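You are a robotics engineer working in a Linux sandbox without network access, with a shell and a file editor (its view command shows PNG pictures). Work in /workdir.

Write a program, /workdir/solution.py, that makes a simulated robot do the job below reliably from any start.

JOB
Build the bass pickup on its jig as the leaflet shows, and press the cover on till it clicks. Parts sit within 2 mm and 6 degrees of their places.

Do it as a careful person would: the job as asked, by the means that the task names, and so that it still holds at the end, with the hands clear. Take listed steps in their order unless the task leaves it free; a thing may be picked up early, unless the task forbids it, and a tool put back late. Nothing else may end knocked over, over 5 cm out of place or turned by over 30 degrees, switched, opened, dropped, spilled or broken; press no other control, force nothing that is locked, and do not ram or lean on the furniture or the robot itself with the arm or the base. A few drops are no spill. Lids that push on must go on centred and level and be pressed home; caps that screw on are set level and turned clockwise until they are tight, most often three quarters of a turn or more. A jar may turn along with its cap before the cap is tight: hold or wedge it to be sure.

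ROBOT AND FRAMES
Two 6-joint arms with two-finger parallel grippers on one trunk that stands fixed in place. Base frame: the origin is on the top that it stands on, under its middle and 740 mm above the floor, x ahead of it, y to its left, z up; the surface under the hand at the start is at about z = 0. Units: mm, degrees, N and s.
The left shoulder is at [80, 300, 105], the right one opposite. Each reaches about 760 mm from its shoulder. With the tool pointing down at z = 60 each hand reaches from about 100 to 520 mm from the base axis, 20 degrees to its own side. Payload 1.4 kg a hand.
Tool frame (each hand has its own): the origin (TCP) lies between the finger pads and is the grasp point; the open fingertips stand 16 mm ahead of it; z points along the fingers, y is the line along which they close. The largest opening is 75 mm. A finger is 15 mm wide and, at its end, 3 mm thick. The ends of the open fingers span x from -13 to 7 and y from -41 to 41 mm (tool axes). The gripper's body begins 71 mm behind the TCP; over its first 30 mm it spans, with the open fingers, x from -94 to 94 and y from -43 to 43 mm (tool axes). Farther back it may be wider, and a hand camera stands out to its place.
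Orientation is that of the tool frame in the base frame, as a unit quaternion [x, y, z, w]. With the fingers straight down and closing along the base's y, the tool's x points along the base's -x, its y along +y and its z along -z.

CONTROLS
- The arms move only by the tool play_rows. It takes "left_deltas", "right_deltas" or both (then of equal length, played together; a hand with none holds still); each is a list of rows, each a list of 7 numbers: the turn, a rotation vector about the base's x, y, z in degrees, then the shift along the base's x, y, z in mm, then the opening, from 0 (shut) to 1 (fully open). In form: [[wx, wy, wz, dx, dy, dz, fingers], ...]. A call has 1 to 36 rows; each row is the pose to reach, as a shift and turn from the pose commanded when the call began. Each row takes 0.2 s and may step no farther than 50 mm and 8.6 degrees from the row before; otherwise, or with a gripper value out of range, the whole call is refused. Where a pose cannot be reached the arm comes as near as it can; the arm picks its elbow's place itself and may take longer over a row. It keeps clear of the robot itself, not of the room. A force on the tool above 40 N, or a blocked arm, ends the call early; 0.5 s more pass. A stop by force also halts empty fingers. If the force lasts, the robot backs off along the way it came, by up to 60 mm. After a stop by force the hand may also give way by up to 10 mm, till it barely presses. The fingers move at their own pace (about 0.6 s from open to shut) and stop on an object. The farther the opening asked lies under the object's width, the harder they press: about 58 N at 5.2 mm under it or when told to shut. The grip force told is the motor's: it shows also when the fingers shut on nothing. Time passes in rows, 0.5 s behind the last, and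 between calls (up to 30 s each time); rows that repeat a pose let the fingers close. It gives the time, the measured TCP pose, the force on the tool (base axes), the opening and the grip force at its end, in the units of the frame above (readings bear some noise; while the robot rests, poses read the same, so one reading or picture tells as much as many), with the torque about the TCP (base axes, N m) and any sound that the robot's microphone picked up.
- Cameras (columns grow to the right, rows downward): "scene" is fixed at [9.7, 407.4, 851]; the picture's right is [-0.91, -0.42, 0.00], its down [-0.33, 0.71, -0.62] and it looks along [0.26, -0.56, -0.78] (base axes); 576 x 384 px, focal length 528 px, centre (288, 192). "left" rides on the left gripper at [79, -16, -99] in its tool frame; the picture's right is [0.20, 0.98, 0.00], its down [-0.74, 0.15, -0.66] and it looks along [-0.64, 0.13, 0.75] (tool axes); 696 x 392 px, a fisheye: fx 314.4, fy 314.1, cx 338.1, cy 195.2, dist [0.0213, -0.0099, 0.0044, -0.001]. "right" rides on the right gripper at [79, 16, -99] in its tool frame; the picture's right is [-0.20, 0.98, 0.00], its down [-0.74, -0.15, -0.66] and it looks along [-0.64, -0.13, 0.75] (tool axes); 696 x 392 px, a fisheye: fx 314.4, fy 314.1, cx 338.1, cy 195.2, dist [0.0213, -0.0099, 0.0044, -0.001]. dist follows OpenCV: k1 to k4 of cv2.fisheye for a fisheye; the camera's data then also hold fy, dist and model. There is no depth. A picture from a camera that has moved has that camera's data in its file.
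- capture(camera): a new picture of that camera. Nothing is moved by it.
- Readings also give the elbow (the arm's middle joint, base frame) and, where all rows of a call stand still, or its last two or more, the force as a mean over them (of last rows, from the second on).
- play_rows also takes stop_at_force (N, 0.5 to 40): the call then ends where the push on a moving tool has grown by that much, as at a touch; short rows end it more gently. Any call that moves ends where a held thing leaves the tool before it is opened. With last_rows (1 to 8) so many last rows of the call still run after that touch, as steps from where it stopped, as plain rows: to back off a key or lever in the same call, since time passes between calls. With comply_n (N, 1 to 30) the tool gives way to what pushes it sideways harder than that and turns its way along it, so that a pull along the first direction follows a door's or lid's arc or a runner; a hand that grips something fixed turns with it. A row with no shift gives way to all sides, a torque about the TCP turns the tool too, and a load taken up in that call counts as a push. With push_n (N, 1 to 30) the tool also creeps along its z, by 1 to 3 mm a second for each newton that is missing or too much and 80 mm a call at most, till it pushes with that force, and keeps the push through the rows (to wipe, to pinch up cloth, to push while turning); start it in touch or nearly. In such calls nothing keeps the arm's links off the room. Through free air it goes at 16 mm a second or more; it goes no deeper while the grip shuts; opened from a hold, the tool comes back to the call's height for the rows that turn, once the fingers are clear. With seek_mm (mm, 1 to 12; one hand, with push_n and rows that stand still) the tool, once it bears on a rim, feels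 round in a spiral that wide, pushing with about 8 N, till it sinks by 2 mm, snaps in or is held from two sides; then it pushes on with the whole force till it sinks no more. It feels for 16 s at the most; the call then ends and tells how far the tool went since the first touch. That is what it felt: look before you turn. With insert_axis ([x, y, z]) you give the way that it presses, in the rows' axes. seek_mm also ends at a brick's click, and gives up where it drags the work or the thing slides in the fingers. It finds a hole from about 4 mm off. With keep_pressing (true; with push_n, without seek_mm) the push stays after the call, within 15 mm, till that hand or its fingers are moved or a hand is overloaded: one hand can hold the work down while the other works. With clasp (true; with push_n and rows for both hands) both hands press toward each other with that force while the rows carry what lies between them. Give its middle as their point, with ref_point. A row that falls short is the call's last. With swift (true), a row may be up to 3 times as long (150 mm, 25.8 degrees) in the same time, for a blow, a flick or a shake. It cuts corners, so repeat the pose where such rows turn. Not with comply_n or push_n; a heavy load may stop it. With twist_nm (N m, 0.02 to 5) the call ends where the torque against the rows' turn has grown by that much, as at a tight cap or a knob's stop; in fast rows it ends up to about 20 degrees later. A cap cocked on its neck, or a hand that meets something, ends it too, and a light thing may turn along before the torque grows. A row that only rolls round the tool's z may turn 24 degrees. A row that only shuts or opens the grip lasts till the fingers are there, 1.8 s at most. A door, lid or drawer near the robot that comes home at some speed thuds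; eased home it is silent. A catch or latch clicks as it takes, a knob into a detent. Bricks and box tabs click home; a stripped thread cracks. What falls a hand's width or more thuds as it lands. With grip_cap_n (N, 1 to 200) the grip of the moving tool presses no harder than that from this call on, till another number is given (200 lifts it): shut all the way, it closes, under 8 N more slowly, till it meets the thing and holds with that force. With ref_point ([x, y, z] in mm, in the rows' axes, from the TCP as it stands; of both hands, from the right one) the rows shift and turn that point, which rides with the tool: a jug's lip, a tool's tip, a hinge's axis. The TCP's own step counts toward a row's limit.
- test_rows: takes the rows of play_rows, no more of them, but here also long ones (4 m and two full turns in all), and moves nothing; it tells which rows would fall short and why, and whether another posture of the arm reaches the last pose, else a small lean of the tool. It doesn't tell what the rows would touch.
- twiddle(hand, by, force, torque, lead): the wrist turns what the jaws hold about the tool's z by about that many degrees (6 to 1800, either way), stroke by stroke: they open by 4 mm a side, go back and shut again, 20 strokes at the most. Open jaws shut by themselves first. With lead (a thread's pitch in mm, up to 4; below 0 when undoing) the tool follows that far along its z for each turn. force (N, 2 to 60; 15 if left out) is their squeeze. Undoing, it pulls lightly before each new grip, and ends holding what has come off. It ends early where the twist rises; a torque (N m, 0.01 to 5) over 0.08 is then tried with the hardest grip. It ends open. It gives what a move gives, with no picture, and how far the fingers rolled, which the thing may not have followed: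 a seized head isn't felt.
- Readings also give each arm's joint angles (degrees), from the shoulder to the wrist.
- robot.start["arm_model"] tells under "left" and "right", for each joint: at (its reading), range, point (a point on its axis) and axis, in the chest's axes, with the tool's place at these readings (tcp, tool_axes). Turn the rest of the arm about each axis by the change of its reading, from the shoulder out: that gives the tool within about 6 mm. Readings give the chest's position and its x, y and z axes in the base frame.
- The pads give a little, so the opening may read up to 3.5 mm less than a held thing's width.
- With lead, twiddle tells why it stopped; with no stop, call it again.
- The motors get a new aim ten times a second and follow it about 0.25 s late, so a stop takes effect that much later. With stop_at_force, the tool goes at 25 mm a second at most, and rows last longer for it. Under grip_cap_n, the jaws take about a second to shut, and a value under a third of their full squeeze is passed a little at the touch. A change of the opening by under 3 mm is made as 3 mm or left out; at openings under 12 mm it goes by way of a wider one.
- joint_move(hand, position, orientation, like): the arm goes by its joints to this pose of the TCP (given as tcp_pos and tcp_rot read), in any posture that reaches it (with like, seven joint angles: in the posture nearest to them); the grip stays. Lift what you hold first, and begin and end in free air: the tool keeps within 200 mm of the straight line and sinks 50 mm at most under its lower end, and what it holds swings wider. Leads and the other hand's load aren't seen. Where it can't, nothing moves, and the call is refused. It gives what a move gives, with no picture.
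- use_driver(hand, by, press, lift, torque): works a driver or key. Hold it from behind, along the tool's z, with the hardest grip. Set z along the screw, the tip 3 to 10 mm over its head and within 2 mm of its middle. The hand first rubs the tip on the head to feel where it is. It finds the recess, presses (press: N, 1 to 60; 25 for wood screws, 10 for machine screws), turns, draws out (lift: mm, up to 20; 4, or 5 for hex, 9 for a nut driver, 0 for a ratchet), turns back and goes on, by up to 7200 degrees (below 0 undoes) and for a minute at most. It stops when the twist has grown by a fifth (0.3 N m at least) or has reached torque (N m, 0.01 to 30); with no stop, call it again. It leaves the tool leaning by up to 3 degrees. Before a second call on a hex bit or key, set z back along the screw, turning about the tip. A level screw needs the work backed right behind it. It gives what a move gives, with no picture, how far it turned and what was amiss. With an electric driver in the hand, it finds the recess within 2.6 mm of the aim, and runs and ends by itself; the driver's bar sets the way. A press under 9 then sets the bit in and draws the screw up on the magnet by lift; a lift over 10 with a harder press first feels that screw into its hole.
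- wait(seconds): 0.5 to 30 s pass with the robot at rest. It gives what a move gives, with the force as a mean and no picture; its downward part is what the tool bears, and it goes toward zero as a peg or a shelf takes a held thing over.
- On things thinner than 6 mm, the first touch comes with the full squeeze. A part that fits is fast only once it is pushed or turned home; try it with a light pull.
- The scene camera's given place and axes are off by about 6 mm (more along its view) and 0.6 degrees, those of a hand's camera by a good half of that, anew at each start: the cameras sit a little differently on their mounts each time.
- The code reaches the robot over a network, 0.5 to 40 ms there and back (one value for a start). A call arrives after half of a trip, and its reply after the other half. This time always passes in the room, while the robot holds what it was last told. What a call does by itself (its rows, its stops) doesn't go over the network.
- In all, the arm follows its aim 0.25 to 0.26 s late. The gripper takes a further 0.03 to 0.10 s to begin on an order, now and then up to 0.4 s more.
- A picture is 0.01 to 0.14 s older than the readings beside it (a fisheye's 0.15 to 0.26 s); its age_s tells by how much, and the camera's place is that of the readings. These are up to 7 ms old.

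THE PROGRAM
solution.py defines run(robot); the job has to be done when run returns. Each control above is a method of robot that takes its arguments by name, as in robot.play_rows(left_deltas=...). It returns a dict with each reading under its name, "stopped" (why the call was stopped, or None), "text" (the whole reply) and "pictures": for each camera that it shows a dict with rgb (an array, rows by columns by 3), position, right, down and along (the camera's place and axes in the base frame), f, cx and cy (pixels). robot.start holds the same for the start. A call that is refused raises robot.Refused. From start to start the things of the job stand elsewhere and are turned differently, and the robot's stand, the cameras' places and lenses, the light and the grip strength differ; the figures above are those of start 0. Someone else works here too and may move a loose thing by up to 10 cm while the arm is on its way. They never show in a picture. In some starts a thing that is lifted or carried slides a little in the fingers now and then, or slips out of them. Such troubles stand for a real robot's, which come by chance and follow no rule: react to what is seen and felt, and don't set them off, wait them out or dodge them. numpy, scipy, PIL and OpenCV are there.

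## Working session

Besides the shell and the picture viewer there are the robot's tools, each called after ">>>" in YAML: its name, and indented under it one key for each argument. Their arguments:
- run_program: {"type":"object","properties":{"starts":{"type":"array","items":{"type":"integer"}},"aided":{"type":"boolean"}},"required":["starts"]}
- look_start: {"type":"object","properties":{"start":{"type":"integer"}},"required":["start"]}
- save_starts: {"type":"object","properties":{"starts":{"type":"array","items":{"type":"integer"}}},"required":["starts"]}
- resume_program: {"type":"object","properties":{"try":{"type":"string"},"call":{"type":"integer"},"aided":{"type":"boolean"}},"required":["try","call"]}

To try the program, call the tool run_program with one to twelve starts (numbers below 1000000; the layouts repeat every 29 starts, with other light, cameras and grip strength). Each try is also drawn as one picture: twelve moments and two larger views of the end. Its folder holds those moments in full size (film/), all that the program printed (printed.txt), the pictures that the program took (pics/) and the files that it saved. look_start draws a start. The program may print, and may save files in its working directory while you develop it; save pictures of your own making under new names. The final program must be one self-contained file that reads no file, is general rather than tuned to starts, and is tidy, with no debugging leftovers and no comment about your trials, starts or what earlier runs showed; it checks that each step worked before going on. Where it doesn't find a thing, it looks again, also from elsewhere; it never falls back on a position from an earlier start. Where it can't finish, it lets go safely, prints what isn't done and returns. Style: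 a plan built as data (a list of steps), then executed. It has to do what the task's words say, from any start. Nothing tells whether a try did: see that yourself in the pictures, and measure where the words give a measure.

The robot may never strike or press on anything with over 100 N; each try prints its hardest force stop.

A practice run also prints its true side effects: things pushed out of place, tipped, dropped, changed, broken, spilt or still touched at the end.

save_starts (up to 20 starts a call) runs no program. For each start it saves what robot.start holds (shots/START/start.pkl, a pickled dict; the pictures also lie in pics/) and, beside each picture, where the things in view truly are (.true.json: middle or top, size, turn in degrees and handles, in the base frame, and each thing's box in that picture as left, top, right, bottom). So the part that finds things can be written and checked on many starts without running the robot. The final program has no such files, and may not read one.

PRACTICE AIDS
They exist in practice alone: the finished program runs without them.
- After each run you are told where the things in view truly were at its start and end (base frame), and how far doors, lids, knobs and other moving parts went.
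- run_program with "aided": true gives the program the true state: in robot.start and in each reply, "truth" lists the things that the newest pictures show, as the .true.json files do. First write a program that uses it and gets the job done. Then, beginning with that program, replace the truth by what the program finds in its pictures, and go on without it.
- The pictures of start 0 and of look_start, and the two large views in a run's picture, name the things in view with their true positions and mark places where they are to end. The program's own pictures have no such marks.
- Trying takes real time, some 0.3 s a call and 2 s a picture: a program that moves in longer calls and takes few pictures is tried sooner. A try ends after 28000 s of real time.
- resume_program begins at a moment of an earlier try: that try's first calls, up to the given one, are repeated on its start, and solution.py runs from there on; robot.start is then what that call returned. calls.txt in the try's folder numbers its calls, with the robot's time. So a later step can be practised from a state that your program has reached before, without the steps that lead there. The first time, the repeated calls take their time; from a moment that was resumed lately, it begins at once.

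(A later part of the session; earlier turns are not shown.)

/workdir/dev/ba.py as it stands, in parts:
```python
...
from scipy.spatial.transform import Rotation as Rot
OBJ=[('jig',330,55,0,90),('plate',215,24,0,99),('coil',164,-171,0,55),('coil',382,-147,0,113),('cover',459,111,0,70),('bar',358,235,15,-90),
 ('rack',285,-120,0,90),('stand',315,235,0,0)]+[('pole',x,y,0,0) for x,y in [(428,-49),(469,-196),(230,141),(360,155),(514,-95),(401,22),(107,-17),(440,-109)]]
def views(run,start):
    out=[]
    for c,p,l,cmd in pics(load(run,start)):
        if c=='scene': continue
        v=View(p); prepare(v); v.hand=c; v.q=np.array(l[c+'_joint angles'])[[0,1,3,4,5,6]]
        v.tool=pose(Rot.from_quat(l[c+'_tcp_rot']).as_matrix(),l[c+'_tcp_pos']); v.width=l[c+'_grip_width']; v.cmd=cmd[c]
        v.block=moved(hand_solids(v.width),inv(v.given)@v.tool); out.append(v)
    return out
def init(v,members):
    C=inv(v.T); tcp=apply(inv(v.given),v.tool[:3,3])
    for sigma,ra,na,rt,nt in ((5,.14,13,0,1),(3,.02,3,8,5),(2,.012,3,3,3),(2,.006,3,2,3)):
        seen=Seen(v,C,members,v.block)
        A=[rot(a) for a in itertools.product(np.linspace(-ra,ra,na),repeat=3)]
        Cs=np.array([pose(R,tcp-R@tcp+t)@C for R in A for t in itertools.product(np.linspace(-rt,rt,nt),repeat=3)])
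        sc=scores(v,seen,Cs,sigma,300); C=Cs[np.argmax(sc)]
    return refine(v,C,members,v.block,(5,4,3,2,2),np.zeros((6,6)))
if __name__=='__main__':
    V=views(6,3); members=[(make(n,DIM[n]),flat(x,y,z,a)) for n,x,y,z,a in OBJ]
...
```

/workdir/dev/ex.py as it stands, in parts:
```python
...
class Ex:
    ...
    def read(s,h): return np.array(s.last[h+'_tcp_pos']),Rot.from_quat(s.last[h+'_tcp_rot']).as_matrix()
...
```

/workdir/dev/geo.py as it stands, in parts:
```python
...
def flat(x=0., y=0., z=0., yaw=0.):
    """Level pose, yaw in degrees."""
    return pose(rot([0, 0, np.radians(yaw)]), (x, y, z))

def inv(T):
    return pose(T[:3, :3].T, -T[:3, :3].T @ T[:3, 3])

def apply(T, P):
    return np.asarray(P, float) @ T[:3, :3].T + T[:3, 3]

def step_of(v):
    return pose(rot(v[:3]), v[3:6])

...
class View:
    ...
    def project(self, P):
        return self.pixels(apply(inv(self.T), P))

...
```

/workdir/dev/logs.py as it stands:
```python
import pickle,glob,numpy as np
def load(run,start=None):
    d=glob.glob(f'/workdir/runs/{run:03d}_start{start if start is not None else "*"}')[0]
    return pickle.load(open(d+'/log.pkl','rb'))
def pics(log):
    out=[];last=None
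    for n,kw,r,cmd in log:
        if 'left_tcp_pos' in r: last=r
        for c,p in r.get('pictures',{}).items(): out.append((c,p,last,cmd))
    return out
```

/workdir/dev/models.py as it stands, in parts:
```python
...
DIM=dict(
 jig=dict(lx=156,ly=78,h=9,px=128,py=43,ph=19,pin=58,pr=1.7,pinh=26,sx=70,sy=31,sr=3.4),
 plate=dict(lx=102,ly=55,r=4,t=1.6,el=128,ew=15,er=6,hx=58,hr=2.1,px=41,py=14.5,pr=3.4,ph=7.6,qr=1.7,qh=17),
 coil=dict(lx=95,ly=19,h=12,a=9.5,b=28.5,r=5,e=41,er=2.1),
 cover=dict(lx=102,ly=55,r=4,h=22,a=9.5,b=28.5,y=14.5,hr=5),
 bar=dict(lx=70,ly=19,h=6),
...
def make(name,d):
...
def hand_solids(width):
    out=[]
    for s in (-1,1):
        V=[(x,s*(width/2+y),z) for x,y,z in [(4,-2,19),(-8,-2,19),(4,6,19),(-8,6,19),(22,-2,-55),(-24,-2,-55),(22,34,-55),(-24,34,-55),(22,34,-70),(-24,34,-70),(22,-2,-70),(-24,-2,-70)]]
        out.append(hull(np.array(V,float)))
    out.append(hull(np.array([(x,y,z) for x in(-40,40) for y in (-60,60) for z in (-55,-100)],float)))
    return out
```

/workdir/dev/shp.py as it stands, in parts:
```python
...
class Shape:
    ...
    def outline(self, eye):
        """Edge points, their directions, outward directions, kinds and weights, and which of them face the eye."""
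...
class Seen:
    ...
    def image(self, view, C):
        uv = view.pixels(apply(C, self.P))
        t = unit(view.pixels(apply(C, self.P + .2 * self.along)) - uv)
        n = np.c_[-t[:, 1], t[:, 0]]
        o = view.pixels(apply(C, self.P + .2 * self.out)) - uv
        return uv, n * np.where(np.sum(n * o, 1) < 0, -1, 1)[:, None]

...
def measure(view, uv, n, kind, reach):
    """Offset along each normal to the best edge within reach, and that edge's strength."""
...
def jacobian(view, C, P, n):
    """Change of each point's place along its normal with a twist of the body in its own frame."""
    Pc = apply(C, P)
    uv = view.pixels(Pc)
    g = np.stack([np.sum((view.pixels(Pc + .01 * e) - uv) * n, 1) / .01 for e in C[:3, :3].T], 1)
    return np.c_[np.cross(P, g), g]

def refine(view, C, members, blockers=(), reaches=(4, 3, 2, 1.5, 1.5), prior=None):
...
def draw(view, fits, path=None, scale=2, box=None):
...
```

View /workdir/tmp/a.png

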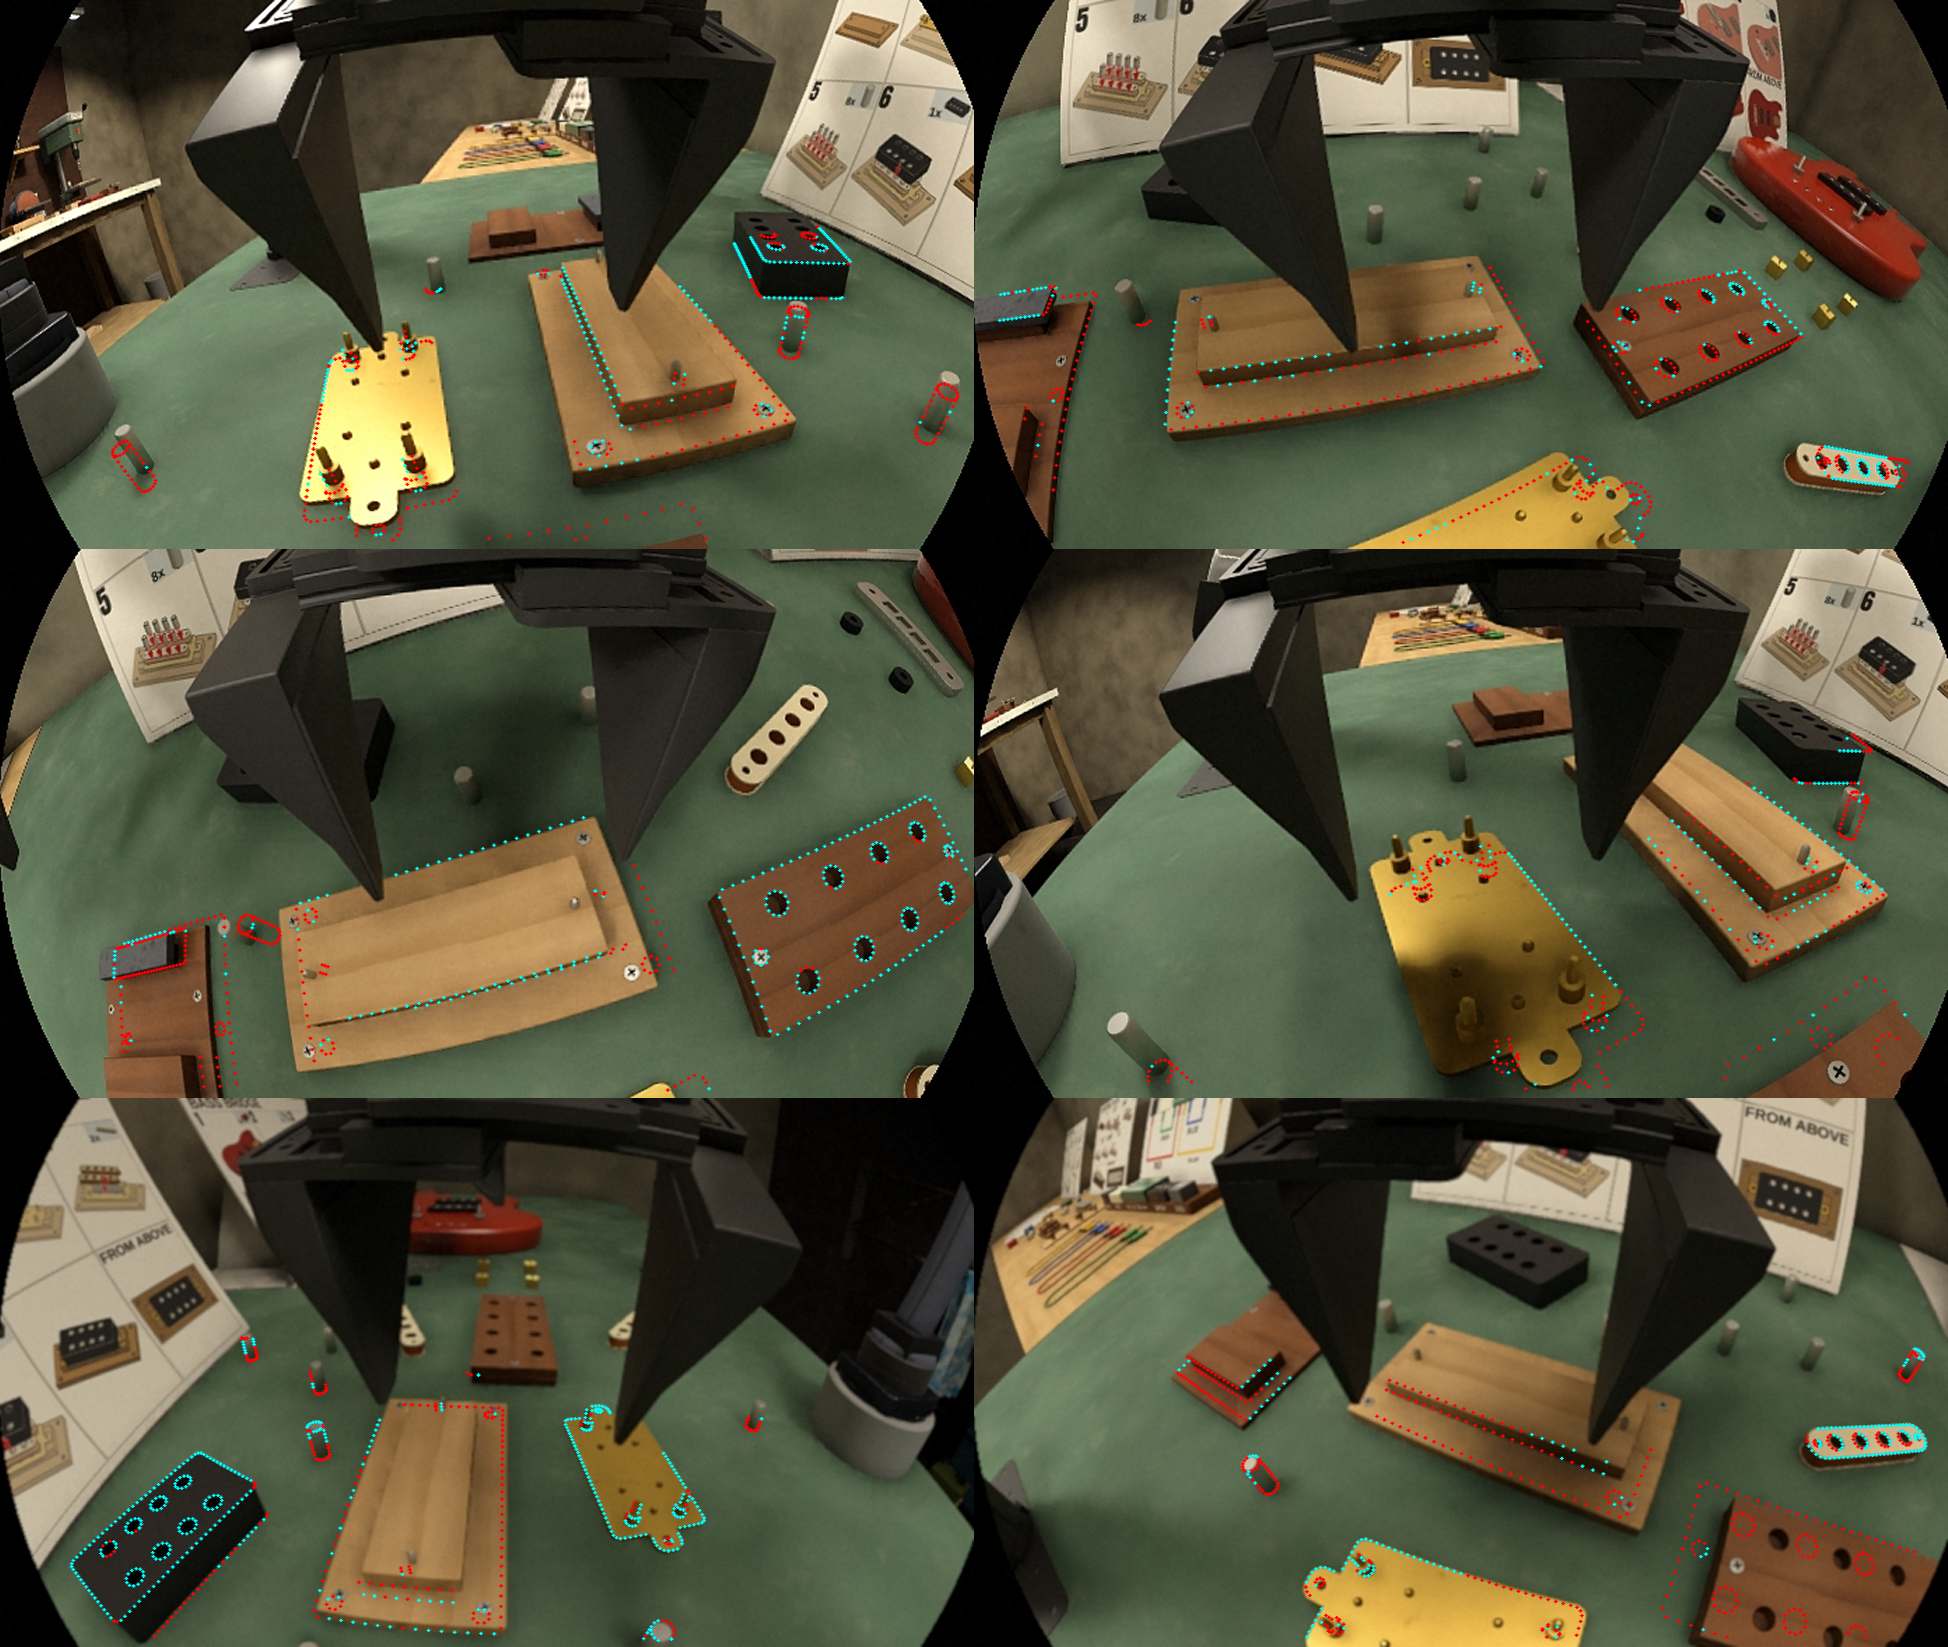

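```bash
cd /workdir; python3 - <<'E'
import re
s=open('dev/models.py').read()
s=s.replace("for x in(-40,40) for y in (-60,60) for z in (-55,-100)","for x in(-20,20) for y in (-60,60) for z in (-68,-100)")
open('dev/models.py','w').write(s)
E
cat > tmp/a.py <<'E'
import sys; sys.path.insert(0,'dev')
from ba import *
V=views(6,3); members=[(make(n,DIM[n]),flat(x,y,z,a)) for n,x,y,z,a in OBJ if n not in('jig','rack','stand')]
res=[]
for i,v in enumerate(V):
    f=init(v,members)
    if f is None: continue
    if f['share']>.8 and len(set(f['seen'].member))>5: res.append((i,f))
    print(i,round(f['share'],2),end='; ')
out=[]
for i,f in res:
    v=V[i]; v.T=inv(f['C'])
for i,f in sorted(res,key=lambda r:V[r[0]].T[2,2])[:2]:
    v=V[i]; print(i,v.T[:3,3])
    X,Y=np.meshgrid(np.arange(400,220,-.33),np.arange(330,-260,-.33),indexing='ij')
    uv=v.project(np.stack([X,Y,0*X+9],-1)).astype(np.float32)
    im=cv2.remap(v.rgb,uv[...,0],uv[...,1],cv2.INTER_CUBIC).clip(0,255).astype(np.uint8)
    for x in range(200,430,50):
        for y in range(-250,330,50):
            c=(int((330-y)/.33),int((400-x)/.33)); cv2.drawMarker(im,c,(255,0,255),0,8); cv2.putText(im,f'{x},{y}',c,0,.35,(255,255,255))
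    out.append(im)
cv2.imwrite('tmp/a.png',np.vstack(out)[...,::-1])
E
time python3 tmp/a.py
```

```text
0 0.85; 1 0.87; 2 0.85; 3 0.85; 4 0.86; 5 0.86; 6 0.86; 7 0.75; 8 0.3; 9 0.8; 10 0.65; 11 0.67; 12 0.43; 13 0.67; 14 0.89; 15 0.84; 16 0.72; 17 0.74; 18 0.77; 19 0.79; 20 0.79; 21 0.46; 22 0.82; 23 0.81; 24 0.64; 25 0.79; 26 0.61; 27 0.78; 28 0.37; 29 0.61; 30 0.42; 31 0.27; 32 0.35; 33 0.61; 34 0.73; 35 0.39; 36 0.56; 37 0.74; 38 0.76; 39 0.79; 40 0.8; 41 0.84; 42 0.72; 43 0.76; 44 0.73; 45 0.78; 46 0.76; 47 0.78; 48 0.82; 49 0.75; 50 0.77; 51 0.65; 52 0.71; 53 0.81; 54 0.8; 55 0.74; 56 0.79; 57 0.65; 58 0.73; 59 0.8; 60 0.76; 61 0.8; 62 0.76; 63 0.79; 64 0.79; 65 0.28; 66 0.69; 67 0.66; 68 0.66; 69 0.64; 61 [240.74 126.38 204.02]
0 [ 276.76 -237.47  210.97]
real	0m44.799s
user	0m56.429s
sys	0m3.262s
```

View /workdir/tmp/a.png

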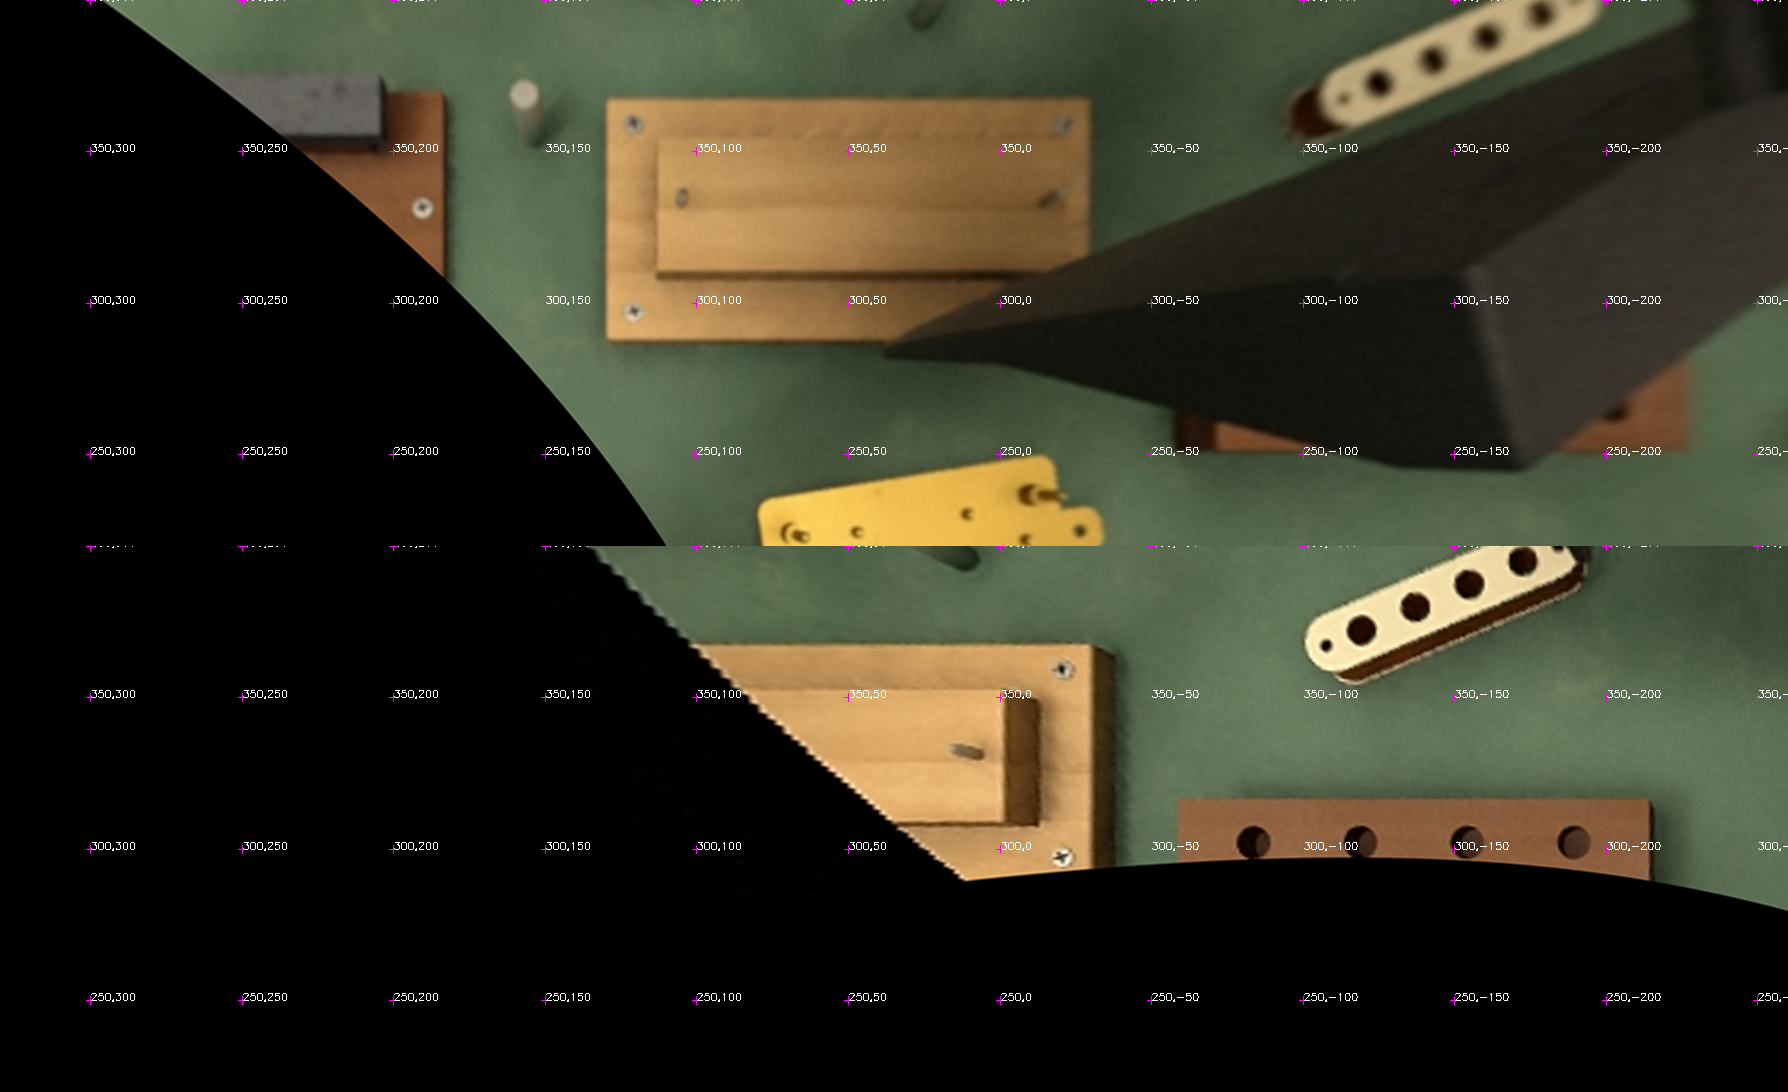

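```bash
cd /workdir; python3 - <<'E'
s=open('dev/ba.py').read()
s=s[:s.index("if __name__")].replace("('jig',330,55,0,90)","('jig',328,50,0,90)").replace("('rack',285,-120,0,90),('stand',315,235,0,0)","('rack',283,-135,0,90),('stand',310,235,0,0)")
s+='''
def bundle(V,obj,dim,reaches,fixed=(),fit_dims=True,keep=.55):
    keys=[(n,k) for n in dim for k in dim[n] if (n,k) not in fixed and fit_dims]
    no=len(obj); nx=len(keys)+4*no+2+1
    ref=[list(o) for o in OBJ]
    for reach in reaches:
        shapes={n:make(n,dim[n]) for n in dim}
        pert={}
        for n,k in keys:
            d=dict(dim[n]); d[k]+=.01; pert[n,k]=make(n,d)
        members=[(shapes[o[0]],flat(*o[1:])) for o in obj]
        HH=np.zeros((nx,nx)); bb=np.zeros(nx); store=[]; tot=[]
        for v in V:
            f=refine(v,inv(v.T),members,v.block,(reach,reach),np.eye(6)*1e-6)
            if f is None: continue
            v.T=inv(f['C']); v.fit=f
            if f['share']<keep: continue
            C=f['C']; seen=f['seen']; uv,n=seen.image(v,C); off,st=measure(v,uv,n,seen.kind,reach)
            w=seen.w*st**2/(st**2+9)/(1+(off/(reach*.3))**2)/.6**2
            Jc=jacobian(v,C,seen.P,n); g=Jc[:,3:]; J=np.zeros((len(uv),nx)); eye=v.T[:3,3]
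            for i,o in enumerate(obj):
                m=seen.member==i
                if not m.any(): continue
                T=members[i][1]; c=len(keys)+4*i
                J[m,c:c+3]=g[m]; J[m,c+3]=np.cross(seen.P[m]-T[:3,3],g[m])[:,2]*np.pi/180
                e=apply(inv(T),eye); P0=shapes[o[0]].outline(e)[0][seen.index[m]]
                for j,(nn,k) in enumerate(keys):
                    if nn==o[0]: J[m,j]=np.sum(((pert[nn,k].outline(e)[0][seen.index[m]]-P0)@T[:3,:3].T)*g[m],1)/.01
            J[:,-1]=np.where(seen.kind==LIGHT,1,np.where(seen.kind==DARK,-1,0))*0
            A=np.linalg.inv(Jc.T@(Jc*w[:,None])+1e-6*np.eye(6)); B=Jc.T@(J*w[:,None]); bc=Jc.T@(w*off)
            HH+=J.T@(J*w[:,None])-B.T@A@B; bb+=J.T@(w*off)-B.T@A@bc; store.append((v,A,B,bc)); tot.append(np.median(np.abs(off)))
        pw=np.full(nx,.05); pb=np.zeros(nx)
        for i,o in enumerate(obj):
            c=len(keys)+4*i
            pw[c+2]=1e6 if o[0]!='bar' else .1
            if o[0]=='pole': pw[c+3]=1e6
            if o[0] not in('jig','rack','stand'):
                pw[c:c+2]=300; pb[c:c+2]=300*(np.array(ref[i][1:3])-o[1:3])
        x=np.linalg.solve(HH+np.diag(pw),bb+pb)
        for j,(n,k) in enumerate(keys): dim[n][k]+=x[j]
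        for i,o in enumerate(obj):
            for k in range(4): o[1+k]+=x[len(keys)+4*i+k]
        for v,A,B,bc in store: v.T=inv(inv(v.T)@step_of(A@(bc-B@x)))
        print(reach,len(store),np.mean(tot).round(3),np.abs(x).max().round(2))
def show(obj,dim):
    for n in dim: print(n,' '.join(f'{k}={v:.2f}' for k,v in dim[n].items()))
    for o in obj: print(o[0],np.array(o[1:]),end='; ')
    print()
if __name__=='__main__':
    V=views(6,3); DIM['jig'].update(lx=160,ly=80,sx=71,px=126); DIM['rack'].update(lx=150,ly=64,a=17,b=51,y=18,sx=68); DIM['stand'].update(lx=116,sx=20,bx=-35)
    obj=[list(o) for o in OBJ]
    members=[(make(n,DIM[n]),flat(x,y,z,a)) for n,x,y,z,a in OBJ]
    for v in V:
        f=init(v,members)
        if f: v.T=inv(f['C'])
    bundle(V,obj,DIM,(8,8,6,6,5,4,4,3,3,2,2,2),keep=.4); show(obj,DIM)
    pickle.dump((obj,DIM,[v.T for v in V]),open('/workdir/tmp/ba3.pkl','wb'))
    print([round(v.fit['share'],2) for v in V])
    ims=[draw(V[i],[V[i].fit],scale=1.4) for i in (8,12,20,29,45,69)]
    cv2.imwrite('/workdir/tmp/a.png',np.vstack([np.hstack(ims[i:i+2]) for i in (0,2,4)])[...,::-1])
'''
open('dev/ba.py','w').write(s)
E
time python3 dev/ba.py
```

```text
8 68 0.574 7.48
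8 69 0.333 2.73
6 69 0.266 2.48
6 69 0.245 0.52
5 69 0.241 0.36
4 69 0.234 0.14
4 69 0.231 0.12
3 69 0.227 0.16
3 69 0.224 0.1
2 69 0.22 0.21
2 69 0.217 0.14
2 69 0.216 0.09
jig lx=160.53 ly=80.56 h=8.23 px=127.41 py=41.49 ph=18.45 pin=56.53 pr=1.83 pinh=24.90 sx=71.06 sy=31.06 sr=1.14
plate lx=102.06 ly=55.50 r=5.31 t=1.68 el=128.02 ew=16.09 er=6.18 hx=56.47 hr=2.04 px=40.99 py=14.99 pr=3.69 ph=8.14 qr=1.87 qh=17.15
coil lx=95.10 ly=19.44 h=11.18 a=9.50 b=28.49 r=4.64 e=40.95 er=1.92
cover lx=102.12 ly=55.65 r=6.02 h=20.91 a=9.51 b=28.51 y=15.00 hr=4.96
bar lx=69.90 ly=19.03 h=5.58
pole r=4.45 h=21.51
rack lx=149.93 ly=64.04 h=15.06 a=16.98 b=50.95 y=17.99 hr=5.15 sx=67.84 sr=3.20
stand lx=124.54 ly=100.12 h=3.95 sx=22.90 sy=43.19 sr=3.38 bx=-27.47 blx=35.03 bly=74.87 bh=15.32
jig [327.92  49.92  -0.    90.01]; plate [215.    23.93   0.    99.28]; coil [ 164.23 -171.07   -0.     54.64]; coil [ 381.78 -147.23    0.    113.33]; cover [459.24 111.16  -0.01  69.76]; bar [357.98 235.06  14.79 -90.09]; rack [ 282.98 -139.96   -0.     89.98]; stand [310.48 235.14  -0.    -0.02]; pole [427.82 -49.27   0.     0.  ]; pole [ 469.04 -195.91    0.      0.  ]; pole [229.91 141.25   0.     0.  ]; pole [360.2  155.03   0.    -0.  ]; pole [514.01 -95.    -0.    -0.  ]; pole [400.92  21.81   0.    -0.  ]; pole [107.1  -17.15  -0.    -0.  ]; pole [ 439.77 -108.6    -0.      0.  ]; 
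[np.float64(0.91), np.float64(0.92), np.float64(0.9), np.float64(0.9), np.float64(0.89), np.float64(0.92), np.float64(0.96), np.float64(0.92), np.float64(0.89), np.float64(0.86), np.float64(0.83), np.float64(0.86), np.float64(0.88), np.float64(0.86), np.float64(0.96), np.float64(0.95), np.float64(0.83), np.float64(0.87), np.float64(0.89), np.float64(0.87), np.float64(0.93), np.float64(0.93), np.float64(0.91), np.float64(0.88), np.float64(0.95), np.float64(0.92), np.float64(0.86), np.float64(0.88), np.float64(0.85), np.float64(0.83), np.float64(0.85), np.float64(0.82), np.float64(0.78), np.float64(0.86), np.float64(0.81), np.float64(0.84), np.float64(0.79), np.float64(0.85), np.float64(0.88), np.float64(0.87), np.float64(0.88), np.float64(0.91), np.float64(0.85), np.float64(0.91), np.float64(0.89), np.float64(0.9), np.float64(0.9), np.float64(0.92), np.float64(0.93), np.float64(0.88), np.float64(0.93), np.float64(0.85), np.float64(0.84), np.float64(0.9), np.float64(0.87), np.float64(0.91), np.float64(0.88), np.float64(0.87), np.float64(0.88), np.float64(0.9), np.float64(0.87), np.float64(0.93), np.float64(0.95), np.float64(0.9), np.float64(0.88), np.float64(0.31), np.float64(0.8), np.float64(0.78), np.float64(0.75), np.float64(0.78)]
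real	1m21.767s
user	2m7.719s
sys	0m3.202s
```

View /workdir/tmp/a.png

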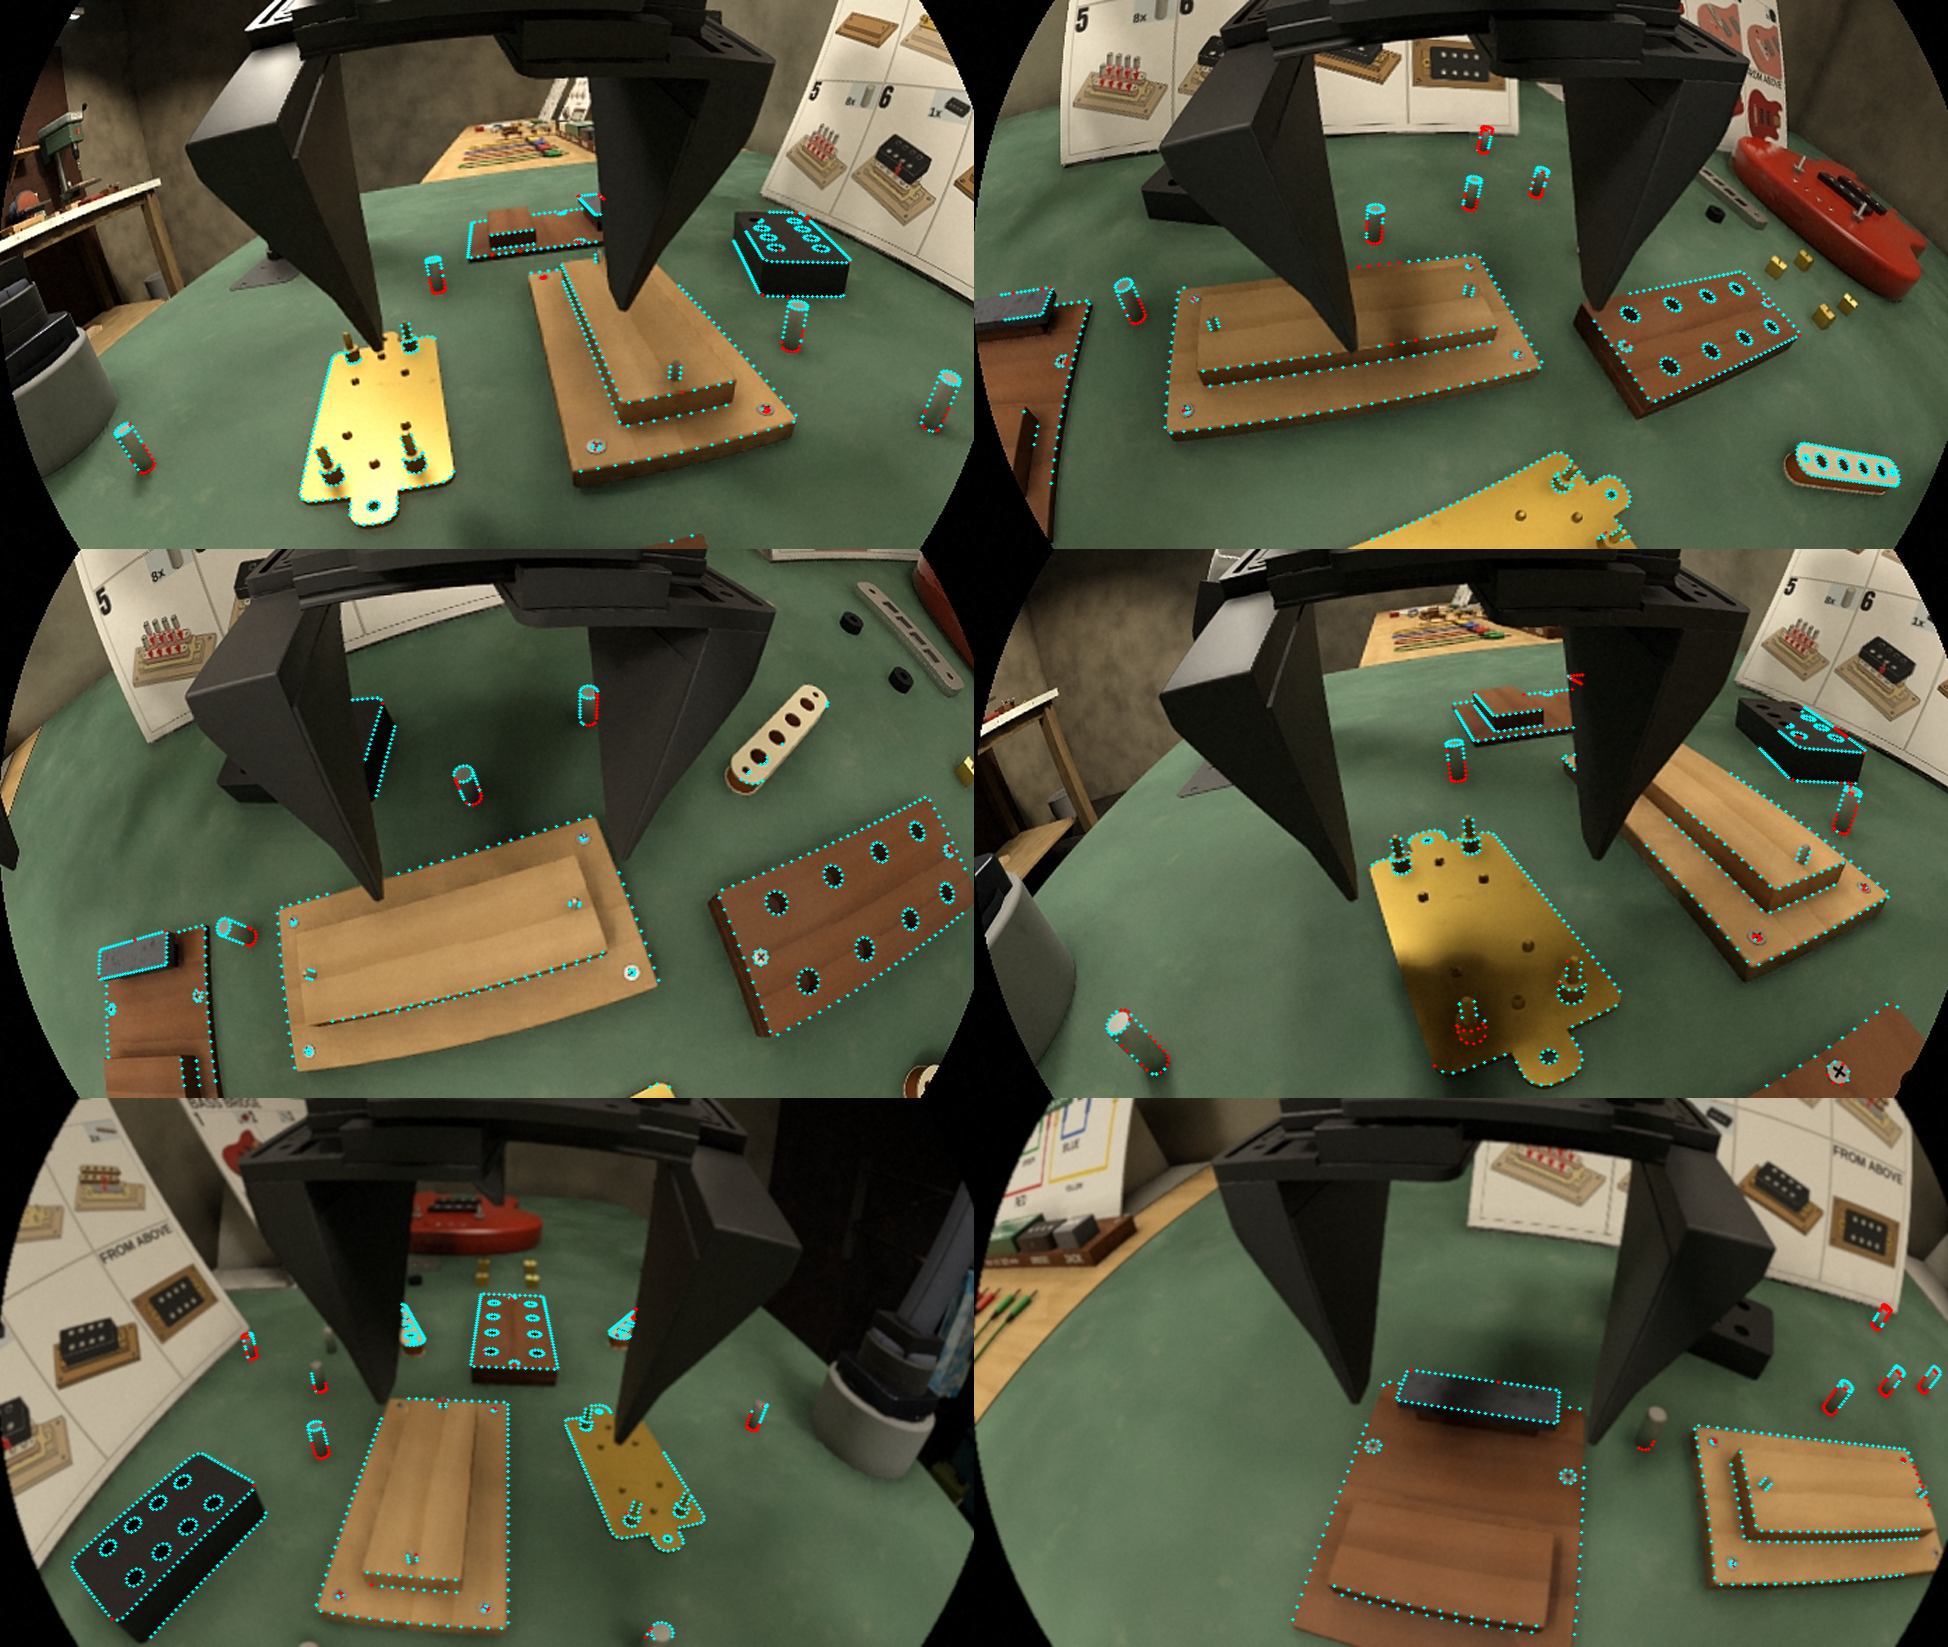

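```bash
cd /workdir; cat > tmp/a.py <<'E'
import sys; sys.path.insert(0,'dev')
from ba import *
import shp
obj,dim,Ts=pickle.load(open('tmp/ba3.pkl','rb'))
V=views(6,3)
for v,T in zip(V,Ts):
    v.T=T
    v.feat[...,:3]=255*(v.rgb/255)**2.2*1.5
dim['jig']['sr']=3.3
bundle(V,obj,dim,(2,2,2,1.5,1.5),keep=.5,fixed=[('jig','sr')]); show(obj,dim)
E
time python3 tmp/a.py
cat > tmp/b.py <<'E'
import sys; sys.path.insert(0,'dev')
from ba import *
obj,dim,Ts=pickle.load(open('tmp/ba3.pkl','rb'))
out={}
for s in (3,32,61):
    V=views(6,s); members=[(make(o[0],dim[o[0]]),flat(*o[1:])) for o in obj if not (s==32 and o[0]=='plate')]
    rec=[]
    for v in V:
        f=init(v,members)
        if f: f=refine(v,f['C'],members,v.block)
        if f and f['share']>.7: rec.append(dict(hand=v.hand,q=v.q,tool=v.tool,given=v.given,T=inv(f['C']),cmd=v.cmd,share=f['share'],H=f['H']))
    out[s]=rec; print(s,len(rec))
pickle.dump(out,open('tmp/cams.pkl','wb'))
E
time python3 tmp/b.py
```

```text
2 69 0.277 0.8
2 69 0.187 0.32
2 69 0.177 0.18
1.5 69 0.173 0.16
1.5 69 0.171 0.06
jig lx=160.29 ly=80.30 h=9.10 px=127.63 py=41.67 ph=19.66 pin=56.54 pr=1.93 pinh=24.70 sx=71.04 sy=31.01 sr=3.30
plate lx=101.83 ly=55.25 r=5.17 t=2.56 el=127.76 ew=15.81 er=6.02 hx=56.49 hr=2.24 px=40.99 py=15.00 pr=3.79 ph=9.33 qr=1.96 qh=17.20
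coil lx=94.71 ly=18.95 h=12.18 a=9.50 b=28.46 r=4.91 e=40.93 er=2.10
cover lx=102.04 ly=55.43 r=5.59 h=21.86 a=9.50 b=28.53 y=15.00 hr=5.50
bar lx=69.57 ly=18.77 h=6.26
pole r=4.43 h=22.51
rack lx=149.66 ly=63.86 h=16.09 a=16.97 b=50.93 y=17.97 hr=5.35 sx=67.83 sr=3.13
stand lx=124.35 ly=99.74 h=4.95 sx=22.87 sy=43.12 sr=3.27 bx=-27.58 blx=35.13 bly=75.32 bh=16.76
jig [327.97  49.93  -0.    90.02]; plate [215.02  23.93   0.    99.29]; coil [ 164.25 -171.09   -0.     54.61]; coil [ 381.78 -147.2     0.    113.33]; cover [459.27 111.19  -0.01  69.8 ]; bar [357.98 235.09  15.13 -90.08]; rack [ 283.04 -139.97   -0.     90.  ]; stand [310.45 235.13  -0.    -0.03]; pole [427.81 -49.25   0.     0.  ]; pole [ 469.02 -195.92    0.      0.  ]; pole [229.93 141.21   0.    -0.  ]; pole [360.18 155.03   0.    -0.  ]; pole [513.98 -95.    -0.    -0.  ]; pole [400.91  21.82   0.    -0.  ]; pole [107.09 -17.13  -0.    -0.  ]; pole [ 439.79 -108.66   -0.      0.  ]; 
3 69
32 67
61 65
real	0m14.662s
user	0m27.058s
sys	0m0.575s

real	2m21.476s
user	3m3.126s
sys	0m3.488s
```

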